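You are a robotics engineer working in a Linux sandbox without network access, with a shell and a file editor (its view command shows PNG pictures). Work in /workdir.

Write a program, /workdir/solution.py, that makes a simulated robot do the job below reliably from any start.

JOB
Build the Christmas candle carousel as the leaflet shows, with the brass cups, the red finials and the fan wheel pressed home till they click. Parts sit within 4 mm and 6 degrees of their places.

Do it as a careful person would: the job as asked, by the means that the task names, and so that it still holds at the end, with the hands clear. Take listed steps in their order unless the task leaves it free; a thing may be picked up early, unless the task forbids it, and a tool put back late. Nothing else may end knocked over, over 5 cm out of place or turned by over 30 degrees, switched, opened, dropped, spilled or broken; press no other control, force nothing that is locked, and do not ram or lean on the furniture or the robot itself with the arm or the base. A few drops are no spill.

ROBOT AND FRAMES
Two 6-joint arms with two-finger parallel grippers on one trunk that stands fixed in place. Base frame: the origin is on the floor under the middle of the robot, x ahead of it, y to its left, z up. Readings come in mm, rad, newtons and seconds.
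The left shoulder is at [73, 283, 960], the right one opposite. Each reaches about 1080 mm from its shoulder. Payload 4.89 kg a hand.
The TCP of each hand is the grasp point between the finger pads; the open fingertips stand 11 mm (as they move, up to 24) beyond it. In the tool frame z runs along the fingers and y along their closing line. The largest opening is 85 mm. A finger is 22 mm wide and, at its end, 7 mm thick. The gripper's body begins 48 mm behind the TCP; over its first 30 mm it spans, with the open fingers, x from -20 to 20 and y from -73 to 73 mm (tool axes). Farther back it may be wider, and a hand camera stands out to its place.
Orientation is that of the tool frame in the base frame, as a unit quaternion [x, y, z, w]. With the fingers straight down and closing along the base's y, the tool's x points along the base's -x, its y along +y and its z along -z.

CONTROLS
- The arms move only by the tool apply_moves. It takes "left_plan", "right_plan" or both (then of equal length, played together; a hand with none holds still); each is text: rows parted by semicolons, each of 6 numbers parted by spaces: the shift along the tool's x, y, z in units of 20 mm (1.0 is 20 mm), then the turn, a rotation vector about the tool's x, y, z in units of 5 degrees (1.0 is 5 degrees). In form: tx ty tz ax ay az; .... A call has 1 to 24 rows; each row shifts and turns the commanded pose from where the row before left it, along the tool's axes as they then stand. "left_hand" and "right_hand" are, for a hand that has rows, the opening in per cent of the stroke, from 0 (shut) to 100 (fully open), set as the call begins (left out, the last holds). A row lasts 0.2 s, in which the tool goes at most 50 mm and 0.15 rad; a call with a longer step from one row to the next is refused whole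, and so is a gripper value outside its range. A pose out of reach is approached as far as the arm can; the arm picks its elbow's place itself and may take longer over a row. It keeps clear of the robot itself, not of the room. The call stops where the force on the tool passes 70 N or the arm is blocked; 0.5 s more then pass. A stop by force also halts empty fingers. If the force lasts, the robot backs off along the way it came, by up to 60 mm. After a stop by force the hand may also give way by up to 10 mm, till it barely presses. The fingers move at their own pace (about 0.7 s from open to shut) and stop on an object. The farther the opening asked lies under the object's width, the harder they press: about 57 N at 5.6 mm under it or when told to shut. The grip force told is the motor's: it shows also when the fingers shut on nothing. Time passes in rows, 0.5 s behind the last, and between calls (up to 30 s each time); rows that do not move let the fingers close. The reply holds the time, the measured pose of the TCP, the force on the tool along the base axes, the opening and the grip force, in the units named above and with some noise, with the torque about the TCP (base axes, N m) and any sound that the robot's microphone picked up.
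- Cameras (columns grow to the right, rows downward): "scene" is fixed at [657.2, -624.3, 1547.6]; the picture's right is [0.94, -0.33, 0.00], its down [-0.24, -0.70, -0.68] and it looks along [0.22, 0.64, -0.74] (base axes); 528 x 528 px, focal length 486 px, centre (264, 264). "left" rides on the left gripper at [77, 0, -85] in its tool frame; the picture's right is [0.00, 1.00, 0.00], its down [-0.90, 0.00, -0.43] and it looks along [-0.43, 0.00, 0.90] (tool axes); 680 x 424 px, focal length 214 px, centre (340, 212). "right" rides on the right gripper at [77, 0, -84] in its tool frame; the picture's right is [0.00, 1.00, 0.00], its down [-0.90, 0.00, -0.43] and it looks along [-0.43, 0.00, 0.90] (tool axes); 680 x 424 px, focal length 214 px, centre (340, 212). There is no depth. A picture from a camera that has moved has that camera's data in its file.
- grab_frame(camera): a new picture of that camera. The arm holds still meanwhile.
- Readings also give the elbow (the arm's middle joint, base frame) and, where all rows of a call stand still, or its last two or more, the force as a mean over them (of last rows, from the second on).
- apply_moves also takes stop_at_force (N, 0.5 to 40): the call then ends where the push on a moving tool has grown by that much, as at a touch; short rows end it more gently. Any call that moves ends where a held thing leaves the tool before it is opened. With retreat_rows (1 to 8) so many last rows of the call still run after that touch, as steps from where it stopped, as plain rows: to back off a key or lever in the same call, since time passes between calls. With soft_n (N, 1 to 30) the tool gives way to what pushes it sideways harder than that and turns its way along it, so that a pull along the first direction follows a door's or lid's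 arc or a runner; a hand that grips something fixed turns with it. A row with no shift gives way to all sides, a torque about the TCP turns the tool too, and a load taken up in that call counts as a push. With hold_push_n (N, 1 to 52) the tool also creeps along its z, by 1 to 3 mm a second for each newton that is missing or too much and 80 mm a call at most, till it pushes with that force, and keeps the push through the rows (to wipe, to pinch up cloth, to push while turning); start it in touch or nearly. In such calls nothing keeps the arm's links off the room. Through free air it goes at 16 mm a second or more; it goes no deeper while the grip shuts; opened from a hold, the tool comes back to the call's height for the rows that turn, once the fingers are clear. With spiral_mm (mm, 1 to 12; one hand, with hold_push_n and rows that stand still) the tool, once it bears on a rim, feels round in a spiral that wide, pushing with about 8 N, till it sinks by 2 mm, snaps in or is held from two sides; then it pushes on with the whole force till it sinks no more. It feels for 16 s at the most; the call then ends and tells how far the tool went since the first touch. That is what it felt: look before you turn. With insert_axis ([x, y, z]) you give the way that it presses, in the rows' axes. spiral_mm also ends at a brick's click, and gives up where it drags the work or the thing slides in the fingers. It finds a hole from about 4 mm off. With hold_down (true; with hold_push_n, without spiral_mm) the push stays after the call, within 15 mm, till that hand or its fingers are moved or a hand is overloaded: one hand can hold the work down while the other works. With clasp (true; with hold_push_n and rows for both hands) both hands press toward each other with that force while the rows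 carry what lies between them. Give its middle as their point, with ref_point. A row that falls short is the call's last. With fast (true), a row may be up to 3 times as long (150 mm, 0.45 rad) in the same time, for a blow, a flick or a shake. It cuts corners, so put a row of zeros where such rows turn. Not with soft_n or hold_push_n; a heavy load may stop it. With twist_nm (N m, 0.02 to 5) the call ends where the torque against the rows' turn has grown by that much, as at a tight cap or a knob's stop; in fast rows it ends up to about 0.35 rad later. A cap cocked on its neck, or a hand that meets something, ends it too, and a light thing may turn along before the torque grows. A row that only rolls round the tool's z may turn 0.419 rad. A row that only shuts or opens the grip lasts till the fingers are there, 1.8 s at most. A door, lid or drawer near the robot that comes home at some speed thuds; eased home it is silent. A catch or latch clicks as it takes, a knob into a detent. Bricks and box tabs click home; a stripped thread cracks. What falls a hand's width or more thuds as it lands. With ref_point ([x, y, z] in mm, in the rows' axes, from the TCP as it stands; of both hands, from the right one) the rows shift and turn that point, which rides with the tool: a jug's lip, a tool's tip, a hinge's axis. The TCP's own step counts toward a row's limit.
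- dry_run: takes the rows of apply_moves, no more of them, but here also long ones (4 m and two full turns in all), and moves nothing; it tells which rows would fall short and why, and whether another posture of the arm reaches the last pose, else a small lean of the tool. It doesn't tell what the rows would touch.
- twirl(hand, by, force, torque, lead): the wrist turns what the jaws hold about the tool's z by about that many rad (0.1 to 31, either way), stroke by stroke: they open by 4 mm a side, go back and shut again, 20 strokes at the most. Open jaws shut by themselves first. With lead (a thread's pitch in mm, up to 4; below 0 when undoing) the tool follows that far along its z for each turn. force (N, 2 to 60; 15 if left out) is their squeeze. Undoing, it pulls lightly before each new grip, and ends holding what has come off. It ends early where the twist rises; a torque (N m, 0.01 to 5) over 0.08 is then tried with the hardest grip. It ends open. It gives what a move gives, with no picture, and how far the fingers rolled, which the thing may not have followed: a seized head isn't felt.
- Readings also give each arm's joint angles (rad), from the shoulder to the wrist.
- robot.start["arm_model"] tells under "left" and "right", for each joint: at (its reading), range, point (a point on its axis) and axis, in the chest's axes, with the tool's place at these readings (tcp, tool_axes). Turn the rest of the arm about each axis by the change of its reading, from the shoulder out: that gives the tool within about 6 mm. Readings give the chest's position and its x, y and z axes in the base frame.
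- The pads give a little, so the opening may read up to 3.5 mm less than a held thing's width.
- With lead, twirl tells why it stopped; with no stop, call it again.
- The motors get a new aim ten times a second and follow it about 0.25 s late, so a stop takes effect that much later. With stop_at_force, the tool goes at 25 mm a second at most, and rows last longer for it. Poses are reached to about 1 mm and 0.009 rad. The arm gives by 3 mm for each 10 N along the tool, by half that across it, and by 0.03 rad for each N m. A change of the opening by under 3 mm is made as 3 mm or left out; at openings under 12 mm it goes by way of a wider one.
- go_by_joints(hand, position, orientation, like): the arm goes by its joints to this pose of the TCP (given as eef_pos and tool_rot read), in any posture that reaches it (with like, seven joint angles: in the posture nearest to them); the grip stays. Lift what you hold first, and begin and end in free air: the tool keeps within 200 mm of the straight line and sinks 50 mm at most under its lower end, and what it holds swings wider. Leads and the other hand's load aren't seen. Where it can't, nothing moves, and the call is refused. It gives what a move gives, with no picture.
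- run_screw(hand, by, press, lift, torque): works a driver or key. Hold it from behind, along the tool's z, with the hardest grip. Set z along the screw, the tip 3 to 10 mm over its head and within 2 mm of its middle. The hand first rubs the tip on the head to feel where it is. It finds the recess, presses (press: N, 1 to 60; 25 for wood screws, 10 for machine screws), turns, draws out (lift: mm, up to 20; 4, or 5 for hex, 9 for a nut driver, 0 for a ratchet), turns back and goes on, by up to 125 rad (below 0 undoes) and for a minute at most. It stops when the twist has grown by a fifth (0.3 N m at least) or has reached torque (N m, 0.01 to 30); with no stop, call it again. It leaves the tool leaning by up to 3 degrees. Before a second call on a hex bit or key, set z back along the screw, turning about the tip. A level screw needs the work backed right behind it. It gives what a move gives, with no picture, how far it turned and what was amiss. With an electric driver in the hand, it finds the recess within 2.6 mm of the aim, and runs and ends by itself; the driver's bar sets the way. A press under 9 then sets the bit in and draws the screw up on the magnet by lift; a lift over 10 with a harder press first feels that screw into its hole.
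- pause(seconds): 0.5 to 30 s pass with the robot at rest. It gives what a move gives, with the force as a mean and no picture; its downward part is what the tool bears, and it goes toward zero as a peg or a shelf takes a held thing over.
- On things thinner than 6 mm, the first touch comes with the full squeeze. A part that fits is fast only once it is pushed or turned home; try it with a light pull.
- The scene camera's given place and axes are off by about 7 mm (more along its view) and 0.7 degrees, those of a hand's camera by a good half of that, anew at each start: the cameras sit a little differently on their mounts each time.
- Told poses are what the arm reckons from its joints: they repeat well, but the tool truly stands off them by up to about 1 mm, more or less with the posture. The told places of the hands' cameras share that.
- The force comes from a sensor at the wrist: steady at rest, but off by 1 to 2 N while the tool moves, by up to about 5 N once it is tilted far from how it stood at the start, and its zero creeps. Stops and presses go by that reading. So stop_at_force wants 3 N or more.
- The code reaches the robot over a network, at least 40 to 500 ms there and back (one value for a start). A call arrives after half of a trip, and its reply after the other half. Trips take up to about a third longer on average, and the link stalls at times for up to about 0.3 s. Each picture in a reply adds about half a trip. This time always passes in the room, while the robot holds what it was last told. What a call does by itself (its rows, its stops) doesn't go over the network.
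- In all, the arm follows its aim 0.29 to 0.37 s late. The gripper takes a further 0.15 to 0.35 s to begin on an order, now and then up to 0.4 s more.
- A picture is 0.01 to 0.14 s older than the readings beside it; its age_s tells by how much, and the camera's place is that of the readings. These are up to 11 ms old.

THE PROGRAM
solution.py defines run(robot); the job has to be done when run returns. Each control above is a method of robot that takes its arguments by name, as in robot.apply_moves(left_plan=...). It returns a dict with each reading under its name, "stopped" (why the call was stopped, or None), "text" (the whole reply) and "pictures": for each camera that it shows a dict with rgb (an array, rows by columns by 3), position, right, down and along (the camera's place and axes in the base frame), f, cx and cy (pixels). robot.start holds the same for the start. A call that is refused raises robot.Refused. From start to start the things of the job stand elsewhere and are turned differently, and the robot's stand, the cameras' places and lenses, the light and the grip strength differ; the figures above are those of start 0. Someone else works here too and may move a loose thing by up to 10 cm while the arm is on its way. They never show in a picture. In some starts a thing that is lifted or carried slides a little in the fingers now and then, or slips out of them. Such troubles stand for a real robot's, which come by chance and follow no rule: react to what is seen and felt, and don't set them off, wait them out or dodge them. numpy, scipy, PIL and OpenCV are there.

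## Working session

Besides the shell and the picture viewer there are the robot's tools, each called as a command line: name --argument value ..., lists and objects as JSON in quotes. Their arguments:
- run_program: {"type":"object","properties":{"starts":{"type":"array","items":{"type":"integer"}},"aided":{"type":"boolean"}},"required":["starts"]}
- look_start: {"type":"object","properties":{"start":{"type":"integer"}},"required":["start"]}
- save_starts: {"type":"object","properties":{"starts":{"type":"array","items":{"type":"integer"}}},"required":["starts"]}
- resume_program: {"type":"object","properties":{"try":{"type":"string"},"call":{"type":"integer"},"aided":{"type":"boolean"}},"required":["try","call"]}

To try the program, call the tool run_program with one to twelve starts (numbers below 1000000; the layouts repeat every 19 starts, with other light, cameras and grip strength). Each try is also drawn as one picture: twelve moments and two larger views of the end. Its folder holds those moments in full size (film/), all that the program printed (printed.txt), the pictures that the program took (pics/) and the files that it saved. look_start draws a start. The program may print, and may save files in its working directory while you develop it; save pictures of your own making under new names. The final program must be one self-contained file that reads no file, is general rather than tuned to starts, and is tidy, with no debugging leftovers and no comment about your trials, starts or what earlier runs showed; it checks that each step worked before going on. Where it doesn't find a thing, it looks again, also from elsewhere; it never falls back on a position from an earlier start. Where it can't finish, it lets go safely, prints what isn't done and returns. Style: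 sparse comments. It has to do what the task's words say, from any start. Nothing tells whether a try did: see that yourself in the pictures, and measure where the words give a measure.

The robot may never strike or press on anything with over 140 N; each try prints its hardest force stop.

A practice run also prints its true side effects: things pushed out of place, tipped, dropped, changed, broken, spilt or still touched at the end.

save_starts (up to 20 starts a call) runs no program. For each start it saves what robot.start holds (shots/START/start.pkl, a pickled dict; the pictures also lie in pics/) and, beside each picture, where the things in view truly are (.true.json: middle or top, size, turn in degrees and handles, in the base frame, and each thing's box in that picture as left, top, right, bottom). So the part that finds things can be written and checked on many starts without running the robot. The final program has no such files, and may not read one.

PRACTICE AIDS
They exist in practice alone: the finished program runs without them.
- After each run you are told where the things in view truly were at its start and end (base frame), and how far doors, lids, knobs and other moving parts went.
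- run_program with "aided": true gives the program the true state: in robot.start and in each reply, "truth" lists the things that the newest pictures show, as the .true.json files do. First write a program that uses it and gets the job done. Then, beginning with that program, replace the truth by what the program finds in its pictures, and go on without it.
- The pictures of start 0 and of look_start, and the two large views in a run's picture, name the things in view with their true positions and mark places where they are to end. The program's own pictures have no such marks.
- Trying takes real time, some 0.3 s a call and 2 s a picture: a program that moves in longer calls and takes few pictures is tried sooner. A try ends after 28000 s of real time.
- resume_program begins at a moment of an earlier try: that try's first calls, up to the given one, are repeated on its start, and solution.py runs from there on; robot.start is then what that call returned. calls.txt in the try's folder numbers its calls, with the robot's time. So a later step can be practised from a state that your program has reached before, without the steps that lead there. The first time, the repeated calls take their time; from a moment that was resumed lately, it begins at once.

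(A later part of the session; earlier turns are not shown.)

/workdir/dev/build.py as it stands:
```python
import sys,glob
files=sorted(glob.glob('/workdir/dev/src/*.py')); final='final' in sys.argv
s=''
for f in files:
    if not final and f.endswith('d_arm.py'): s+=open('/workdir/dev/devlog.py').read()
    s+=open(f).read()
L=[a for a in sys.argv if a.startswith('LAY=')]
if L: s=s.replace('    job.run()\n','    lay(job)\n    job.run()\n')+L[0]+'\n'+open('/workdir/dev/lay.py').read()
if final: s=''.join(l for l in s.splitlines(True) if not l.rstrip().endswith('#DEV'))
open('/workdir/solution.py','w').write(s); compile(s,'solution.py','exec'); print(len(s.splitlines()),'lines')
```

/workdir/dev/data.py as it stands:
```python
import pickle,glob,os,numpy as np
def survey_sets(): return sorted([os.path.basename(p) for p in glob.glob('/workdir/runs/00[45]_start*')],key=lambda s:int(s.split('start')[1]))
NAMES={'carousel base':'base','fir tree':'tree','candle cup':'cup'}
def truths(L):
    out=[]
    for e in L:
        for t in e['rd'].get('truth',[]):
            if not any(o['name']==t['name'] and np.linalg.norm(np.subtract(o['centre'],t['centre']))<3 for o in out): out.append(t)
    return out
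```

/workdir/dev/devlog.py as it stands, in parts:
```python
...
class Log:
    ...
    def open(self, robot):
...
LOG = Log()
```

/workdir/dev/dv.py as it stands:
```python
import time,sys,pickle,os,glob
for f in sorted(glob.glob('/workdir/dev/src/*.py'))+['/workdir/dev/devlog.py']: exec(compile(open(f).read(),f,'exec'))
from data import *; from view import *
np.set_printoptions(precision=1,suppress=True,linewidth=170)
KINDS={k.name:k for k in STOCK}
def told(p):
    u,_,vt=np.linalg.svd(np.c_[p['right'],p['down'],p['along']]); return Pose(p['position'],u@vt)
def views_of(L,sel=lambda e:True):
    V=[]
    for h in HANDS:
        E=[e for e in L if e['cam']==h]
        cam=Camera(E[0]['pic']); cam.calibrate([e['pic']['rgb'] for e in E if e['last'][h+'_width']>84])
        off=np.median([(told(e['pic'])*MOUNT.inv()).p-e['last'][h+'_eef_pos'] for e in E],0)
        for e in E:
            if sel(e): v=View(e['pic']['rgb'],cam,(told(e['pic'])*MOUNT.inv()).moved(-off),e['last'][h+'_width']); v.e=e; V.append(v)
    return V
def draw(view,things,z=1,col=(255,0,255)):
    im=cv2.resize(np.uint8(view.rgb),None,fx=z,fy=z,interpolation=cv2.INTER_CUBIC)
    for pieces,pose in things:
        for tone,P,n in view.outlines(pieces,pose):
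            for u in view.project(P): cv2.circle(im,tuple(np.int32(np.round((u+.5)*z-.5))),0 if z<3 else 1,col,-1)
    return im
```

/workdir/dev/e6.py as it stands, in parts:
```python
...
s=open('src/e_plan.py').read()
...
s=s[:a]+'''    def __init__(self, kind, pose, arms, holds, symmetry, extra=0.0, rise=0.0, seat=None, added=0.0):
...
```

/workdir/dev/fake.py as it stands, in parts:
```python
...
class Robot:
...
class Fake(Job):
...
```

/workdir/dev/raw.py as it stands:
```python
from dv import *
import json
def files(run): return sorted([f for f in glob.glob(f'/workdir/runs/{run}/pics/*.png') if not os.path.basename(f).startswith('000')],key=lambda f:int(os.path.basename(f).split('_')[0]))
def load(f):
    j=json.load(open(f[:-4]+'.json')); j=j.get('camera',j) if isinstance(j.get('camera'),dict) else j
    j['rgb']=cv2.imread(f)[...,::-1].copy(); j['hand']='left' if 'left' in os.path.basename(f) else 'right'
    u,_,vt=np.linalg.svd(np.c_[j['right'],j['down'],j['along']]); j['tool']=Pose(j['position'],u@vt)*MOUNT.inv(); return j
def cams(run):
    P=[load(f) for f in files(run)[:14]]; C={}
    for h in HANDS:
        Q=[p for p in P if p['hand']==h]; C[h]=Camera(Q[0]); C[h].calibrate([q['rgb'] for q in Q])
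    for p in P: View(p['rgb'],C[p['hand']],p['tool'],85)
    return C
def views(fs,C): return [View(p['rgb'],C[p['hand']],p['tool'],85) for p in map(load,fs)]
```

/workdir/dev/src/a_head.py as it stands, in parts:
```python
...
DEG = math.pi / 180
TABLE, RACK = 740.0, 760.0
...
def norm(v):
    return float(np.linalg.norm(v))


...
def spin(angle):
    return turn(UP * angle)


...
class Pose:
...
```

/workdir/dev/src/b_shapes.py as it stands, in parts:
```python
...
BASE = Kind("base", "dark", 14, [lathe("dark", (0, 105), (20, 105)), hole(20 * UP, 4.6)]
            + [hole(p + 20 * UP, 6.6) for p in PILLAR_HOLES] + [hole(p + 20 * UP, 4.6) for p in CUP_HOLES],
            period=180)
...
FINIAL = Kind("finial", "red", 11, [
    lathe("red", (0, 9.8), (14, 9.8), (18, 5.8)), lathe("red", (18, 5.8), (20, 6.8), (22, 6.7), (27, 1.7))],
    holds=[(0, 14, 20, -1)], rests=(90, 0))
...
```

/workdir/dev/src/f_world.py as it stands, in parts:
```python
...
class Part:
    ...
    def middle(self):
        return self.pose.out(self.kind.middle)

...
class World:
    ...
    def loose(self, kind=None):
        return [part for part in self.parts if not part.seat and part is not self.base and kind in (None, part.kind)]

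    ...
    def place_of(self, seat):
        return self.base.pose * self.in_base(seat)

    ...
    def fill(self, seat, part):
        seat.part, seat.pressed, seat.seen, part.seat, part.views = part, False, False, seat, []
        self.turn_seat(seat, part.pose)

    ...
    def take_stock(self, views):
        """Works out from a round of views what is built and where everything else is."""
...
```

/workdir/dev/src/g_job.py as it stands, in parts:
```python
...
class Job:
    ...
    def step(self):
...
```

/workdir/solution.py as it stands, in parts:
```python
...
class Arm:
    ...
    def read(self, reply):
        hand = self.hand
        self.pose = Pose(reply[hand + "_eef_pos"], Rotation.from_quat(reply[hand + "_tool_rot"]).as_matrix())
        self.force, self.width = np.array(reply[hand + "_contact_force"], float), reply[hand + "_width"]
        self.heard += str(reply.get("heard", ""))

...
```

```bash
cd /workdir/dev; cat > rim.py <<'E'
from raw import *
from fake import Robot, Fake
run='024_start116'; F=files(run); C=cams(run); LOG.file=open('cache/rim.txt','w'); LOG.move=lambda *a:None
for lo in (99,113,127,183):
    r=Robot(); j=Fake(r); r.job=j; w=j.world; w.base=Part(BASE,Pose([717,13,TABLE],spin(-104*DEG))); w.parts=[w.base]; j.site=w.base.pose.p; j.rounds=1; j.n=0
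    for k,seat in enumerate(w.seats[:13]):
        if k>10 and w.place_of(seat).p[1]<0: continue
        p=Part(seat.kind,w.place_of(seat) if k else Pose(w.place_of(seat).p,spin(-41.5*DEG))); w.parts.append(p); w.fill(seat,p); seat.pressed=seat.seen=True
    w.take_stock(views(F[lo:lo+14],C)); print(lo,[(p.kind.name,p.middle.round().tolist()) for p in w.loose(FINIAL)],len(w.parts),end=' ')
    w.locate_carousel=lambda v:None; w.sits=lambda *a:True
    try:
        while not all(s.done for s in w.seats if s.kind is FINIAL) and j.n<8: j.step()
        print('carries',j.n)
    except Trouble as t: print(t)
E
cat > reg.py <<'E'
from dv import *
for k in map(int,sys.argv[1:]):
    run=[r for r in survey_sets() if int(r[-2:])%19==k][0]
    w=World(); w.take_stock(views_of(load(run))); d=pickle.load(open('cache/%s.pkl'%run,'rb'))
    odd=[(p.kind.name,p.pose.p.round().tolist()) for p in w.parts if not any(n==p.kind.name and norm(q-p.pose.p)<6 for n,q,R in d['parts'])]
    print(k,len(w.parts),len(d['parts']),odd,flush=True)
E
(python3 rim.py; python3 reg.py 0 1 2 3 4 5 6) > cache/o1.txt 2>&1 & python3 reg.py 7 8 9 10 11 12 13 14 15 16 17 18 > cache/o2.txt 2>&1; wait; cat cache/o1.txt cache/o2.txt | cut -c1-200; grep PLAN cache/rim.txt | head -4 | cut -c1-160
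```

```text
99 [('finial', [694.0, 127.0, 750.0])] 20 carries 3
113 [('finial', [694.0, 126.0, 750.0])] 20 carries 3
127 [('finial', [694.0, 127.0, 750.0])] 20 carries 3
183 [('finial', [694.0, 126.0, 750.0])] 20 carries 3
0 3 carousel 0.82 [953.4  54.4 739.3] 87.7 
0 24 found cross bar 0.95 [796.6  95.4 747.1] 0 
0 24 found pillar 0.94 [860.5 380.8 821.5] 0 
0 24 found turntable 0.91 [ 988.1 -273.   830.6] 0 
0 24 found pillar 0.9 [852.8 321.2 821.5] 0 
0 24 found tree 0.87 [780.6 523.1 772.5] 1 
0 24 found tree 0.87 [828.6 483.  772.5] 0 
0 24 found cup 0.8 [ 796.2 -377.9  754.3] 0 
0 24 found finial 0.8 [ 738.9 -192.5  749.9] 90 
0 24 found finial 0.78 [724.6 201.1 749.9] 90 
0 24 found cup 0.77 [ 904.4 -380.5  754.3] 0 
0 24 found cup 0.76 [736.4 -76.9 754.3] 0 
0 24 found cup 0.75 [728.5  73.2 754.3] 0 
0 24 found fan wheel 0.71 [1096.7  350.5  755.7] 0 
0 24 found candle 0.7 [ 859.3 -107.9  777.8] 0 
0 25 found candle 0.7 [ 858.9 -170.   777.8] 0 
0 25 found candle 0.69 [ 859.  -231.6  777.8] 0 
0 25 found star 0.68 [727.2 421.5 769.9] 0 
0 25 found candle 0.67 [ 859.1 -293.4  777.8] 0 
0 25 found tree 0.66 [892.  176.8 751.9] 101 
0 20 20 []
0 26 carousel 0.88 [895.1  59.5 739.9] 84.7 
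0 46 found pillar 0.93 [800.  351.4 821.5] 0 
0 46 found turntable 0.93 [ 941.7 -383.6  831.5] 0 
0 46 found cross bar 0.93 [736.3  58.2 747.2] 0 
0 46 found tree 0.85 [672.5 150.5 772.5] 0 
0 46 found tree 0.85 [694.4 214.5 772.5] 0 
0 46 found pillar 0.83 [800.9 291.2 821.5] 0 
0 46 found tree 0.81 [700.6 427.4 772.5] 0 
0 46 found finial 0.8 [849.1 491.8 749.9] 91 
0 46 found fan wheel 0.8 [1019.5  290.6  758. ] 0 
0 46 found finial 0.79 [779.1 -95.6 749.9] 92 
0 46 found cup 0.79 [715.4 -86.2 754.3] 0 
0 46 found candle 0.71 [ 812.6 -346.1  777.8] 1 
0 46 found cup 0.71 [ 865.5 -133.3  754.3] 0 
0 46 found candle 0.71 [ 814.5 -222.3  777.8] 0 
0 46 found candle 0.7 [ 813.5 -284.2  777.8] 1 
0 46 found candle 0.7 [ 815.5 -160.5  777.8] 0 
0 46 found cup 0.69 [ 720.  -254.   752.6] 47 
0 46 found cup 0.69 [ 677.5 -333.9  754.3] 0 
0 46 found star 0.66 [682.4  77.7 769.9] 0 
1 20 20 []
0 47 carousel 0.86 [855.2  15.  739.2] 76.4 
0 65 found cross bar 0.92 [692.3  47.4 747.2] 0 
0 65 found turntable 0.9 [ 961.5 -209.2  835.9] 0 
0 65 found pillar 0.87 [743.6 375.3 821.5] 0 
0 65 found tree 0.84 [615.5 164.7 772.5] 0 
0 65 found fan wheel 0.83 [943.7 379.6 758.1] 0 
0 65 found tree 0.81 [614.4 405.  772.5] 1 
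0 65 found tree 0.8 [699.2 434.9 772.5] 0 
0 65 found finial 0.79 [690.2 188.8 749.9] 90 
0 65 found finial 0.78 [639.5 -49.7 749.9] 91 
0 65 found cup 0.78 [ 787.5 -408.5  754.3] 0 
0 66 found cup 0.77 [ 830.7 -315.1  754.3] 0 
0 66 found cup 0.76 [ 640.6 -202.4  754.3] 0 
0 66 found candle 0.74 [ 759.6 -219.1  777.8] 0 
0 66 found candle 0.73 [ 759.4 -343.1  777.8] 0 
0 66 found candle 0.7 [ 759.6 -281.   777.8] 0 
0 66 found candle 0.69 [ 759.8 -157.3  777.8] 1 
0 66 found cup 0.66 [ 981.7 -315.4  754.3] 0 
0 66 found star 0.62 [621.7 337.9 769.9] 0 
0 66 found pillar 0.56 [744.1 315.1 821.5] 0 
2 20 20 []
0 67 carousel 0.88 [892.3  61.5 739.9] 99.4 
0 84 found turntable 0.93 [ 984.7 -199.4  835.5] 0 
0 84 found pillar 0.89 [801.  303.9 821.5] 0 
0 84 found cross bar 0.88 [719.4   9.5 747.2] 0 
0 84 found tree 0.85 [693.5  20.8 772.5] 0 
0 84 found pillar 0.85 [798.9 364.3 821.5] 0 
0 84 found tree 0.82 [728.9 437.8 772.5] 1 
0 84 found finial 0.81 [678.7 192.  749.9] 90 
0 84 found fan wheel 0.81 [944.2 372.  758.1] 0 
0 84 found tree 0.78 [686.  433.9 772.5] 0 
0 84 found cup 0.78 [ 939.4 -361.   754.3] 0 
0 84 found cup 0.78 [ 879.4 -190.7  754.3] 0 
0 84 found finial 0.75 [980.1 213.7 749.9] 91 
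0 84 found candle 0.75 [ 811.3 -243.9  777.8] 0 
0 84 found cup 0.75 [ 691.7 -274.3  754.3] 0 
0 84 found candle 0.75 [ 808.1 -182.   777.8] 0 
0 84 found cup 0.75 [ 736.  -460.6  754.3] 0 
0 84 found candle 0.73 [ 818.  -367.6  777.9] 1 
0 84 found candle 0.72 [ 814.5 -305.5  777.8] 0 
0 84 found star 0.68 [804.2 451.  769.9] 0 
3 20 20 []
0 86 carousel 0.9 [829.   85.  739.4] 91.9 
0 102 found turntable 0.96 [ 923.2 -324.   829.9] 0 
0 102 found pillar 0.93 [699.9 388.7 821.5] 0 
0 102 found fan wheel 0.86 [919.9 333.  758.1] 0 
0 102 found tree 0.85 [770.5 464.3 772.5] 0 
0 103 found cross bar 0.84 [690.7  49.9 747.1] 0 
0 103 found tree 0.81 [601.7 367.1 772.5] 1 
0 103 found finial 0.81 [ 641.8 -191.7  749.9] 91 
0 103 found tree 0.81 [666.7  70.  772.5] 0 
0 103 found finial 0.8 [688.6 506.  749.9] 90 
0 103 found cup 0.79 [ 789.  -418.3  754.3] 0 
0 103 found candle 0.75 [ 759.6 -280.9  777.8] 0 
0 103 found cup 0.74 [ 661.  -429.8  754.3] 0 
0 103 found candle 0.73 [ 759.4 -219.   777.8] 0 
0 103 found cup 0.73 [853.1 -70.4 754.3] 0 
0 103 found candle 0.72 [ 759.6 -342.8  777.8] 0 
0 103 found candle 0.72 [ 759.4 -156.7  777.8] 1 
0 103 found cup 0.68 [ 629.6 -338.2  754.3] 0 
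0 103 found star 0.67 [640.4  -5.5 769.9] 0 
0 103 found pillar 0.66 [704.  328.4 821.5] 0 
4 20 20 []
0 104 carousel 0.86 [926.6 158.5 739.5] 98.9 
0 121 found cross bar 0.91 [754.8 146.  747.2] 0 
0 122 found pillar 0.88 [769.5 518.8 821.5] 0 
0 122 found pillar 0.85 [770.3 458.2 821.5] 0 
0 122 found tree 0.83 [686.2 557.9 772.5] 0 
0 122 found tree 0.82 [695.6  98.9 772.5] 0 
0 122 found fan wheel 0.8 [950.6 397.4 758.1] 0 
0 122 found tree 0.8 [726.4 185.4 772.5] 1 
0 122 found finial 0.8 [701.5 320.8 750.1] 89 
0 122 found cup 0.78 [748.    5.9 754.3] 0 
0 122 found cup 0.78 [ 803.9 -324.7  754.3] 0 
0 122 found finial 0.77 [912.6 -16.1 749.9] 90 
0 122 found cup 0.76 [ 878.8 -118.3  754.3] 0 
0 122 found turntable 0.75 [1089.2 -139.9  826.7] 18 
0 122 found cup 0.75 [668.7 -83.4 754.3] 0 
0 122 found candle 0.73 [ 799.  -247.1  777.8] 0 
0 122 found candle 0.72 [785.  -62.1 777.8] 0 
0 122 found candle 0.72 [ 789.6 -123.7  777.8] 0 
0 122 found candle 0.71 [ 794.2 -185.3  777.8] 0 
0 122 found star 0.68 [921.8 555.6 769.9] 0 
5 20 20 []
0 123 carousel 0.84 [930.8 -29.6 739.8] 87.8 
0 142 found pillar 0.9 [795.  242.5 821.5] 0 
0 142 found cross bar 0.89 [770.8   4.7 747.4] 0 
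0 142 found pillar 0.88 [792.9 302.7 821.5] 0 
0 142 found tree 0.87 [821.4 415.8 772.5] 0 
0 142 found turntable 0.84 [ 935.2 -326.3  826.5] 18 
0 142 found tree 0.84 [678.3 367.4 772.5] 0 
0 142 found fan wheel 0.84 [971.9 287.4 758.1] 0 
0 142 found tree 0.83 [752.3  52.1 772.5] 0 
0 142 found finial 0.83 [687.2  94.7 750.1] 89 
0 142 found finial 0.83 [840.8 485.1 749.9] 91 
0 142 found cup 0.76 [ 863.6 -386.7  754.3] 0 
0 142 found cup 0.75 [ 714.4 -133.2  754.3] 108 
0 142 found cup 0.74 [ 955.5 -399.7  754.3] 0 
0 142 found candle 0.73 [ 788.1 -194.6  777.8] 0 
0 142 found candle 0.72 [ 776.8 -380.1  777.8] 0 
0 142 found candle 0.72 [ 784.4 -256.7  777.8] 0 
0 142 found candle 0.7 [ 780.8 -318.6  777.8] 1 
0 142 found cup 0.7 [ 875.5 -179.9  754.3] 0 
0 142 found star 0.69 [669.6 167.4 769.9] 0 
6 20 20 []
0 3 carousel 0.88 [892.4 167.6 739.4] 92.3 
0 23 found cross bar 0.93 [721.2 148.3 747.3] 0 
0 23 found pillar 0.92 [750.8 448.4 821.5] 0 
0 23 found turntable 0.89 [1051.9 -134.3  831. ] 0 
0 23 found tree 0.87 [791.1 527.5 772.5] 1 
0 23 found tree 0.86 [697.7 571.6 772.5] 0 
0 23 found tree 0.85 [622.3  35.7 772.5] 0 
0 23 found fan wheel 0.84 [898.1 395.1 758.1] 0 
0 23 found cup 0.78 [ 783.6 -343.5  754.3] 0 
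0 23 found finial 0.77 [621.4 385.  749.9] 91 
0 23 found finial 0.76 [749.2   4.2 750.2] 88 
0 23 found cup 0.74 [ 642.8 -208.2  754.3] 0 
0 23 found cup 0.73 [823.5  14.1 754.3] 0 
0 23 found candle 0.72 [ 759.1 -243.1  777.8] 0 
0 23 found candle 0.71 [ 758.8 -181.4  777.8] 0 
0 23 found candle 0.7 [ 759.4 -118.8  777.8] 0 
0 23 found cup 0.7 [ 861.1 -234.4  754.3] 0 
0 23 found candle 0.69 [759.6 -56.9 777.8] 0 
0 23 found star 0.67 [623.4 455.7 769.9] 0 
0 23 found pillar 0.65 [744.6 388.8 821.5] 0 
7 20 20 []
0 25 carousel 0.88 [889.2  18.7 739.5] 88.7 
0 44 found turntable 0.95 [ 886.2 -415.3  830.1] 0 
0 44 found cross bar 0.94 [709.1  18.5 747.4] 0 
0 44 found tree 0.85 [797.4 407.  772.5] 1 
0 44 found pillar 0.84 [743.9 325.2 821.5] 0 
0 44 found fan wheel 0.82 [992.4 267.7 758. ] 0 
0 44 found cup 0.81 [ 805.3 -285.8  754.3] 0 
0 44 found finial 0.81 [633.8 284.7 749.9] 91 
0 44 found tree 0.81 [671.3 372.  772.5] 0 
0 44 found finial 0.8 [ 643.5 -186.2  749.9] 90 
0 44 found tree 0.8 [613.7 368.5 772.5] 1 
0 44 found cup 0.79 [ 750.8 -134.   754.3] 0 
0 44 found cup 0.79 [ 702.7 -523.6  754.3] 0 
0 44 found candle 0.77 [ 758.8 -330.4  777.8] 0 
0 44 found cup 0.76 [ 834.9 -133.4  754.3] 0 
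0 44 found candle 0.75 [ 759.  -268.5  777.8] 0 
0 44 found candle 0.73 [ 758.8 -206.6  777.8] 0 
0 44 found pillar 0.73 [743.8 264.7 821.5] 1 
0 44 found candle 0.72 [ 759.  -392.4  777.8] 0 
0 44 found star 0.65 [828.  179.8 769.9] 0 
8 20 20 []
0 46 carousel 0.88 [877.4  59.9 739.6] 68.0 
0 66 found turntable 0.94 [ 881.  -290.9  829.9] 0 
0 66 found cross bar 0.91 [693.   52.8 747.1] 0 
0 66 found fan wheel 0.87 [913.9 312.2 758.1] 0 
0 66 found pillar 0.86 [743.7 374.5 821.5] 0 
0 66 found tree 0.85 [790.9 442.3 772.5] 0 
0 66 found tree 0.85 [619.4 199.3 772.5] 0 
0 66 found finial 0.84 [ 874.3 -395.6  749.9] 90 
0 66 found tree 0.83 [643.3 363.3 772.5] 0 
0 66 found finial 0.82 [634.8 -40.4 749.9] 90 
0 66 found cup 0.8 [666.6 -95.8 754.3] 0 
0 66 found cup 0.75 [ 736.3 -440.9  754.3] 0 
0 66 found candle 0.75 [ 759.3 -218.9  777.8] 0 
0 66 found cup 0.75 [ 640.2 -280.2  754.3] 0 
0 66 found cup 0.75 [ 819.6 -166.4  754.3] 0 
0 66 found candle 0.74 [ 759.3 -280.8  777.8] 0 
0 66 found star 0.73 [859.8 488.2 769.9] 0 
0 67 found candle 0.73 [ 759.2 -342.8  777.8] 0 
0 67 found candle 0.72 [ 759.  -157.1  777.8] 0 
0 67 found pillar 0.54 [744.  313.9 821.5] 1 
9 20 20 []
0 68 carousel 0.86 [960.9  10.8 739.3] 82.3 
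0 88 found cross bar 0.95 [809.2   2.2 747.3] 0 
0 88 found turntable 0.93 [1058.8 -397.3  831.1] 0 
0 88 found pillar 0.91 [843.4 325.1 821.5] 0 
0 88 found pillar 0.88 [843.6 265.3 821.5] 0 
0 88 found finial 0.83 [ 744.  -238.3  749.9] 90 
0 88 found tree 0.81 [745.2 415.9 772.5] 0 
0 88 found tree 0.8 [785.4  97.6 772.5] 0 
0 88 found cup 0.79 [ 744.2 -377.1  754.3] 0 
0 88 found finial 0.79 [732.  245.5 749.9] 90 
0 88 found cup 0.76 [ 741.4 -501.6  754.3] 0 
0 88 found cup 0.74 [731.   16.7 754.3] 0 
0 88 found cup 0.73 [ 938.6 -145.8  754.3] 0 
0 88 found candle 0.72 [ 859.5 -207.   777.8] 0 
0 88 found fan wheel 0.72 [1082.3  303.2  758.1] 0 
0 88 found candle 0.72 [ 859.1 -392.8  777.8] 0 
0 88 found tree 0.71 [782.3 423.4 751.9] 101 
0 88 found candle 0.71 [ 859.4 -269.1  777.8] 0 
0 88 found candle 0.68 [ 859.3 -331.   777.8] 0 
0 88 found star 0.58 [725.4 154.5 769.9] 0 
10 20 20 []
0 90 carousel 0.88 [921.7  96.1 739.7] 75.6 
0 110 found pillar 0.97 [809.2 426.7 821.5] 0 
0 110 found tree 0.86 [719.5 159.8 772.5] 0 
0 110 found cross bar 0.85 [672.4 124.  747.2] 0 
0 110 found tree 0.85 [730.4 492.1 772.5] 0 
0 110 found pillar 0.84 [812.2 366.6 821.5] 0 
0 110 found tree 0.84 [741.5 237.9 772.5] 1 
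0 110 found finial 0.83 [ 842.7 -399.9  749.9] 90 
0 110 found fan wheel 0.8 [962.8 383.9 758.1] 0 
0 110 found finial 0.79 [671.7 391.2 749.9] 90 
0 110 found cup 0.77 [ 695.6 -163.7  754.3] 0 
0 110 found turntable 0.76 [1061.5 -139.9  827.5] 18 
0 110 found cup 0.75 [ 686.8 -231.4  754.3] 0 
0 110 found cup 0.74 [ 944.6 -244.8  754.3] 0 
0 110 found cup 0.74 [ 713.5 -370.8  754.3] 0 
0 110 found star 0.73 [744.   57.3 769.9] 0 
0 110 found candle 0.72 [834.3 -76.9 777.8] 0 
0 110 found candle 0.71 [ 843.8 -138.5  777.8] 0 
0 110 found candle 0.71 [ 854.2 -199.1  777.8] 0 
0 110 found candle 0.7 [ 864.3 -260.2  777.8] 0 
11 20 20 []
0 112 carousel 0.8 [936.2  95.9 739.4] 103.0 
0 130 found pillar 0.94 [794.4 425.9 821.5] 0 
0 130 found turntable 0.9 [ 960.2 -284.5  831.6] 0 
0 130 found cross bar 0.9 [732.7  45.3 747.2] 0 
0 130 found pillar 0.85 [794.3 365.6 821.5] 1 
0 130 found tree 0.83 [666.6 254.2 772.5] 1 
0 130 found fan wheel 0.79 [974.3 334.9 758.1] 0 
0 130 found tree 0.79 [744.5 232.3 772.5] 1 
0 130 found tree 0.75 [687.9 346.2 772.5] 0 
0 130 found cup 0.75 [ 822.  -358.8  754.3] 0 
0 130 found finial 0.75 [ 692.3 -237.6  749.9] 91 
0 130 found finial 0.74 [770.1 171.3 749.9] 91 
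0 130 found cup 0.71 [ 679.4 -127.9  754.3] 0 
0 130 found cup 0.7 [ 700.8 -297.3  754.3] 0 
0 130 found candle 0.68 [ 809.8 -292.8  777.8] 0 
0 130 found candle 0.67 [ 810.2 -168.9  777.8] 0 
0 130 found candle 0.67 [ 810.  -107.5  777.8] 0 
0 130 found candle 0.67 [ 810.  -230.8  777.8] 0 
0 130 found cup 0.63 [855.4 -75.6 754.3] 0 
0 130 found star 0.55 [717.7 547.8 769.9] 0 
12 20 20 []
0 132 carousel 0.85 [925.2  32.6 739.5] 95.1 
0 149 found cross bar 0.93 [682.2  17.4 747.1] 0 
0 149 found pillar 0.91 [793.4 374.8 821.5] 0 
0 149 found turntable 0.89 [ 989.8 -302.5  826.6] 18 
0 149 found fan wheel 0.82 [964.7 306.9 758.1] 0 
0 149 found tree 0.82 [700.1  59.5 772.5] 0 
0 149 found pillar 0.81 [793.4 314.4 821.5] 0 
0 149 found tree 0.81 [739.1 456.4 772.5] 0 
0 149 found tree 0.79 [665.2 366.1 772.5] 1 
0 149 found cup 0.79 [ 869.4 -208.8  754.3] 0 
0 149 found cup 0.79 [ 684.3 -191.6  754.3] 0 
0 149 found finial 0.79 [767.8  -9.1 749.9] 90 
0 149 found cup 0.78 [ 973.3 -384.7  754.3] 0 
0 149 found cup 0.77 [ 801.3 -115.7  754.3] 0 
0 149 found candle 0.75 [ 802.8 -370.5  777.8] 0 
0 149 found candle 0.74 [ 802.6 -246.5  777.8] 0 
0 149 found candle 0.74 [ 802.7 -184.6  777.8] 0 
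0 149 found finial 0.73 [769.4 146.2 749.9] 90 
0 149 found candle 0.71 [ 802.8 -308.3  777.8] 1 
0 149 found star 0.61 [675.3 301.  769.9] 0 
13 20 20 []
0 151 carousel 0.87 [843.8  36.7 739.9] 84.5 
0 168 found cross bar 0.93 [694.9  -4.6 747.1] 0 
0 168 found turntable 0.9 [ 898.6 -264.3  836.4] 0 
0 168 found pillar 0.86 [746.  360.4 821.5] 0 
0 168 found tree 0.84 [620.7 334.7 772.5] 1 
0 168 found tree 0.84 [622.3  84.1 772.5] 0 
0 168 found fan wheel 0.83 [978.2 305.4 758.1] 0 
0 168 found tree 0.82 [694.5 122.3 772.5] 0 
0 168 found finial 0.81 [682.3 168.4 749.9] 90 
0 168 found finial 0.79 [ 666.2 -251.9  749.9] 90 
0 168 found cup 0.75 [ 666.4 -187.4  754.3] 0 
0 168 found cup 0.75 [ 894.9 -361.7  754.3] 0 
0 169 found candle 0.75 [ 791.8 -207.3  777.8] 0 
0 169 found cup 0.72 [ 772.5 -478.8  754.3] 0 
0 169 found candle 0.71 [ 794.8 -269.4  777.8] 0 
0 169 found candle 0.7 [ 801.5 -392.9  777.8] 0 
0 169 found candle 0.7 [ 798.3 -331.2  777.8] 1 
0 169 found star 0.67 [630.3 279.6 769.9] 0 
0 169 found pillar 0.6 [750.8 300.  821.6] 1 
0 169 found cup 0.48 [ 691.5 -404.   754.4] 104 
14 20 19 [('cup', [703.0, -411.0, 758.0])]
0 170 carousel 0.88 [887.5  62.7 739.6] 94.0 
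0 188 found pillar 1.01 [838.  479.5 821.5] 0 
0 188 found cross bar 0.95 [744.6 138.5 747.3] 0 
0 188 found pillar 0.93 [838.5 419.  821.5] 1 
0 188 found turntable 0.93 [ 965.6 -320.5  830. ] 0 
0 188 found tree 0.86 [782.8 418.1 784.5] 0 
0 188 found tree 0.84 [744.5 503.3 772.5] 0 
0 188 found cup 0.82 [ 807.7 -348.8  754.3] 0 
0 188 found fan wheel 0.79 [1033.4  331.8  758. ] 0 
0 188 found finial 0.77 [731.7 -45.8 750.4] 88 
0 188 found cup 0.76 [ 667.6 -224.5  754.3] 0 
0 188 found cup 0.76 [ 863.6 -181.1  754.3] 0 
0 188 found cup 0.75 [ 685.2 -124.   754.3] 0 
0 188 found finial 0.74 [865.5 -96.4 750. ] 89 
0 188 found candle 0.72 [ 808.1 -230.8  777.8] 0 
0 188 found candle 0.71 [ 807.9 -169.   777.8] 0 
0 188 found candle 0.7 [ 808.1 -292.6  777.8] 0 
0 188 found candle 0.68 [ 807.9 -107.4  777.8] 0 
0 188 found star 0.61 [707.3   6.2 769.9] 0 
0 188 found tree 0.56 [872.6 521.7 772.5] 0 
15 20 20 []
0 190 carousel 0.86 [949.3 132.5 739.7] 103.6 
0 207 found pillar 0.96 [793.3 474.5 821.5] 0 
0 207 found cross bar 0.95 [786.2 131.7 747.2] 0 
0 207 found turntable 0.9 [968.1 -66.3 836.8] 0 
0 207 found pillar 0.88 [793.5 414.5 821.5] 0 
0 207 found tree 0.84 [677.4 473.8 772.5] 1 
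0 207 found tree 0.84 [676.4  41.8 772.5] 0 
0 207 found tree 0.83 [672.4 539.1 772.5] 0 
0 207 found cup 0.79 [ 813.6 -376.5  754.3] 0 
0 207 found fan wheel 0.79 [968.6 400.3 758.1] 0 
0 207 found finial 0.77 [ 944.7 -164.5  750.1] 89 
0 207 found cup 0.76 [ 699.  -170.8  754.3] 0 
0 207 found cup 0.75 [688.5 -30.2 754.3] 0 
0 207 found cup 0.73 [ 951.  -266.2  754.3] 0 
0 207 found candle 0.72 [814.8 -37.3 777.8] 0 
0 207 found candle 0.71 [814.9 -99.1 777.8] 0 
0 207 found candle 0.7 [ 814.4 -161.1  777.8] 0 
0 207 found candle 0.7 [ 814.9 -222.7  777.8] 0 
0 207 found finial 0.7 [846.4 612.  750.4] 88 
0 207 found star 0.61 [689.7 405.8 769.9] 0 
16 20 20 []
0 209 carousel 0.84 [936.2 -16.5 738.7] 43.1 
0 227 found cross bar 0.94 [750.8  -8.1 747.2] 0 
0 227 found turntable 0.93 [ 963.8 -263.   836.1] 0 
0 227 found pillar 0.9 [793.4 325.3 821.5] 0 
0 227 found pillar 0.89 [793.6 265.2 821.5] 0 
0 227 found tree 0.85 [676.4 192.1 772.5] 0 
0 227 found tree 0.85 [839.  399.2 772.6] 1 
0 227 found finial 0.82 [686.2 -54.5 749.9] 90 
0 227 found tree 0.81 [688.5 336.2 772.5] 1 
0 227 found finial 0.8 [707.2 116.3 749.9] 90 
0 227 found fan wheel 0.79 [1028.2  286.5  758. ] 0 
0 227 found cup 0.78 [ 697.3 -299.2  754.3] 0 
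0 227 found cup 0.76 [ 955.5 -400.7  754.3] 0 
0 227 found cup 0.75 [ 699.  -120.3  754.3] 0 
0 227 found cup 0.72 [ 723.3 -216.8  752.7] 46 
0 227 found candle 0.72 [ 813.9 -208.3  777.8] 0 
0 227 found candle 0.71 [ 819.3 -270.1  777.8] 0 
0 227 found candle 0.7 [ 830.5 -393.9  777.8] 0 
0 227 found candle 0.68 [ 824.8 -331.8  777.8] 1 
0 227 found star 0.67 [867.4 258.6 769.9] 0 
17 20 20 []
0 229 carousel 0.8 [910.8 -19.1 739.9] 85.4 
0 248 found cross bar 0.91 [749.9   0.5 747.1] 0 
0 248 found turntable 0.9 [ 955.7 -354.9  830.6] 0 
0 248 found pillar 0.89 [762.2 335.1 821.5] 0 
0 248 found tree 0.85 [746.9 404.1 772.5] 0 
0 248 found fan wheel 0.84 [962.7 218.5 758. ] 0 
0 248 found tree 0.82 [733.6  96.1 772.5] 0 
0 248 found pillar 0.8 [761.  274.6 821.6] 1 
0 248 found finial 0.76 [694.4  -4.9 750.1] 89 
0 248 found cup 0.73 [ 695.9 -203.3  754.3] 0 
0 248 found star 0.72 [770.2 150.4 769.9] 0 
0 248 found cup 0.72 [ 688.4 -134.9  754.3] 0 
0 248 found finial 0.72 [ 651.5 -339.6  749.9] 90 
0 248 found tree 0.71 [700.  429.6 751.7] 103 
0 248 found cup 0.69 [ 743.6 -127.8  754.3] 0 
0 248 found candle 0.68 [ 809.3 -205.7  777.8] 0 
0 248 found candle 0.68 [ 809.4 -329.8  777.8] 1 
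0 248 found candle 0.68 [ 809.8 -391.9  777.8] 0 
0 248 found candle 0.66 [ 809.4 -267.6  777.8] 0 
0 248 found cup 0.62 [ 889.6 -454.3  754.3] 0 
18 20 20 []
0 17 PLAN finial t90 left lean 75 c2.4 [691. 140. 769.] t15 r70 s543 38 -> spot t90 [637. 178. 769.] t15 r-11 s456 38
0 18 PLAN finial t90 left lean 38 c2.0 [636. 178. 767.] t52 r-9 s391 38 -> spot t0 [666. 182. 768.] t38 r-16 s686 38
0 19 PLAN finial t0 left lean 0 c1.3 [652. 177. 769.] t0 r5 s528 38 -> SEAT [699. -64. 913.] t0 r-13 s718 38
0 32 PLAN finial t89 left lean 75 c2.4 [692. 139. 769.] t14 r70 s546 38 -> spot t90 [637. 178. 769.] t15 r-11 s456 38
```

```bash
cd /workdir/dev; python3 build.py final; grep -nE "LOG|DEV|truth" ../solution.py; awk 'length>120' ../solution.py | wc -l; wc -l ../solution.py; python3 -c "import ast;ast.parse(open('/workdir/solution.py').read())"; diff ../solution.py final_v1.py
```

```text
1881 lines
0
1881 ../solution.py
179d178
<         self.core = 0.6 * self.sparse + 0.4 * self.middle
667c666,667
<             if self.area[self.cells(pose.out(kind.core))].mean() > 0.9:
---
>             core = pose.out(0.6 * kind.sparse + 0.4 * kind.middle)
>             if self.area[self.cells(core)].mean() > 0.9:
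1069,1073c1069
<         """Whether the two take up the same room, rather than only touch."""
<         def share(a, b, points):
<             return a.kind.contains(a.pose.into(b.pose.out(points))).mean()
< 
<         return any(share(a, b, b.kind.sparse) > 0.15 and share(a, b, b.kind.core) > 0.03
---
>         return any(a.kind.contains(a.pose.into(b.pose.out(b.kind.sparse))).mean() > 0.15
```

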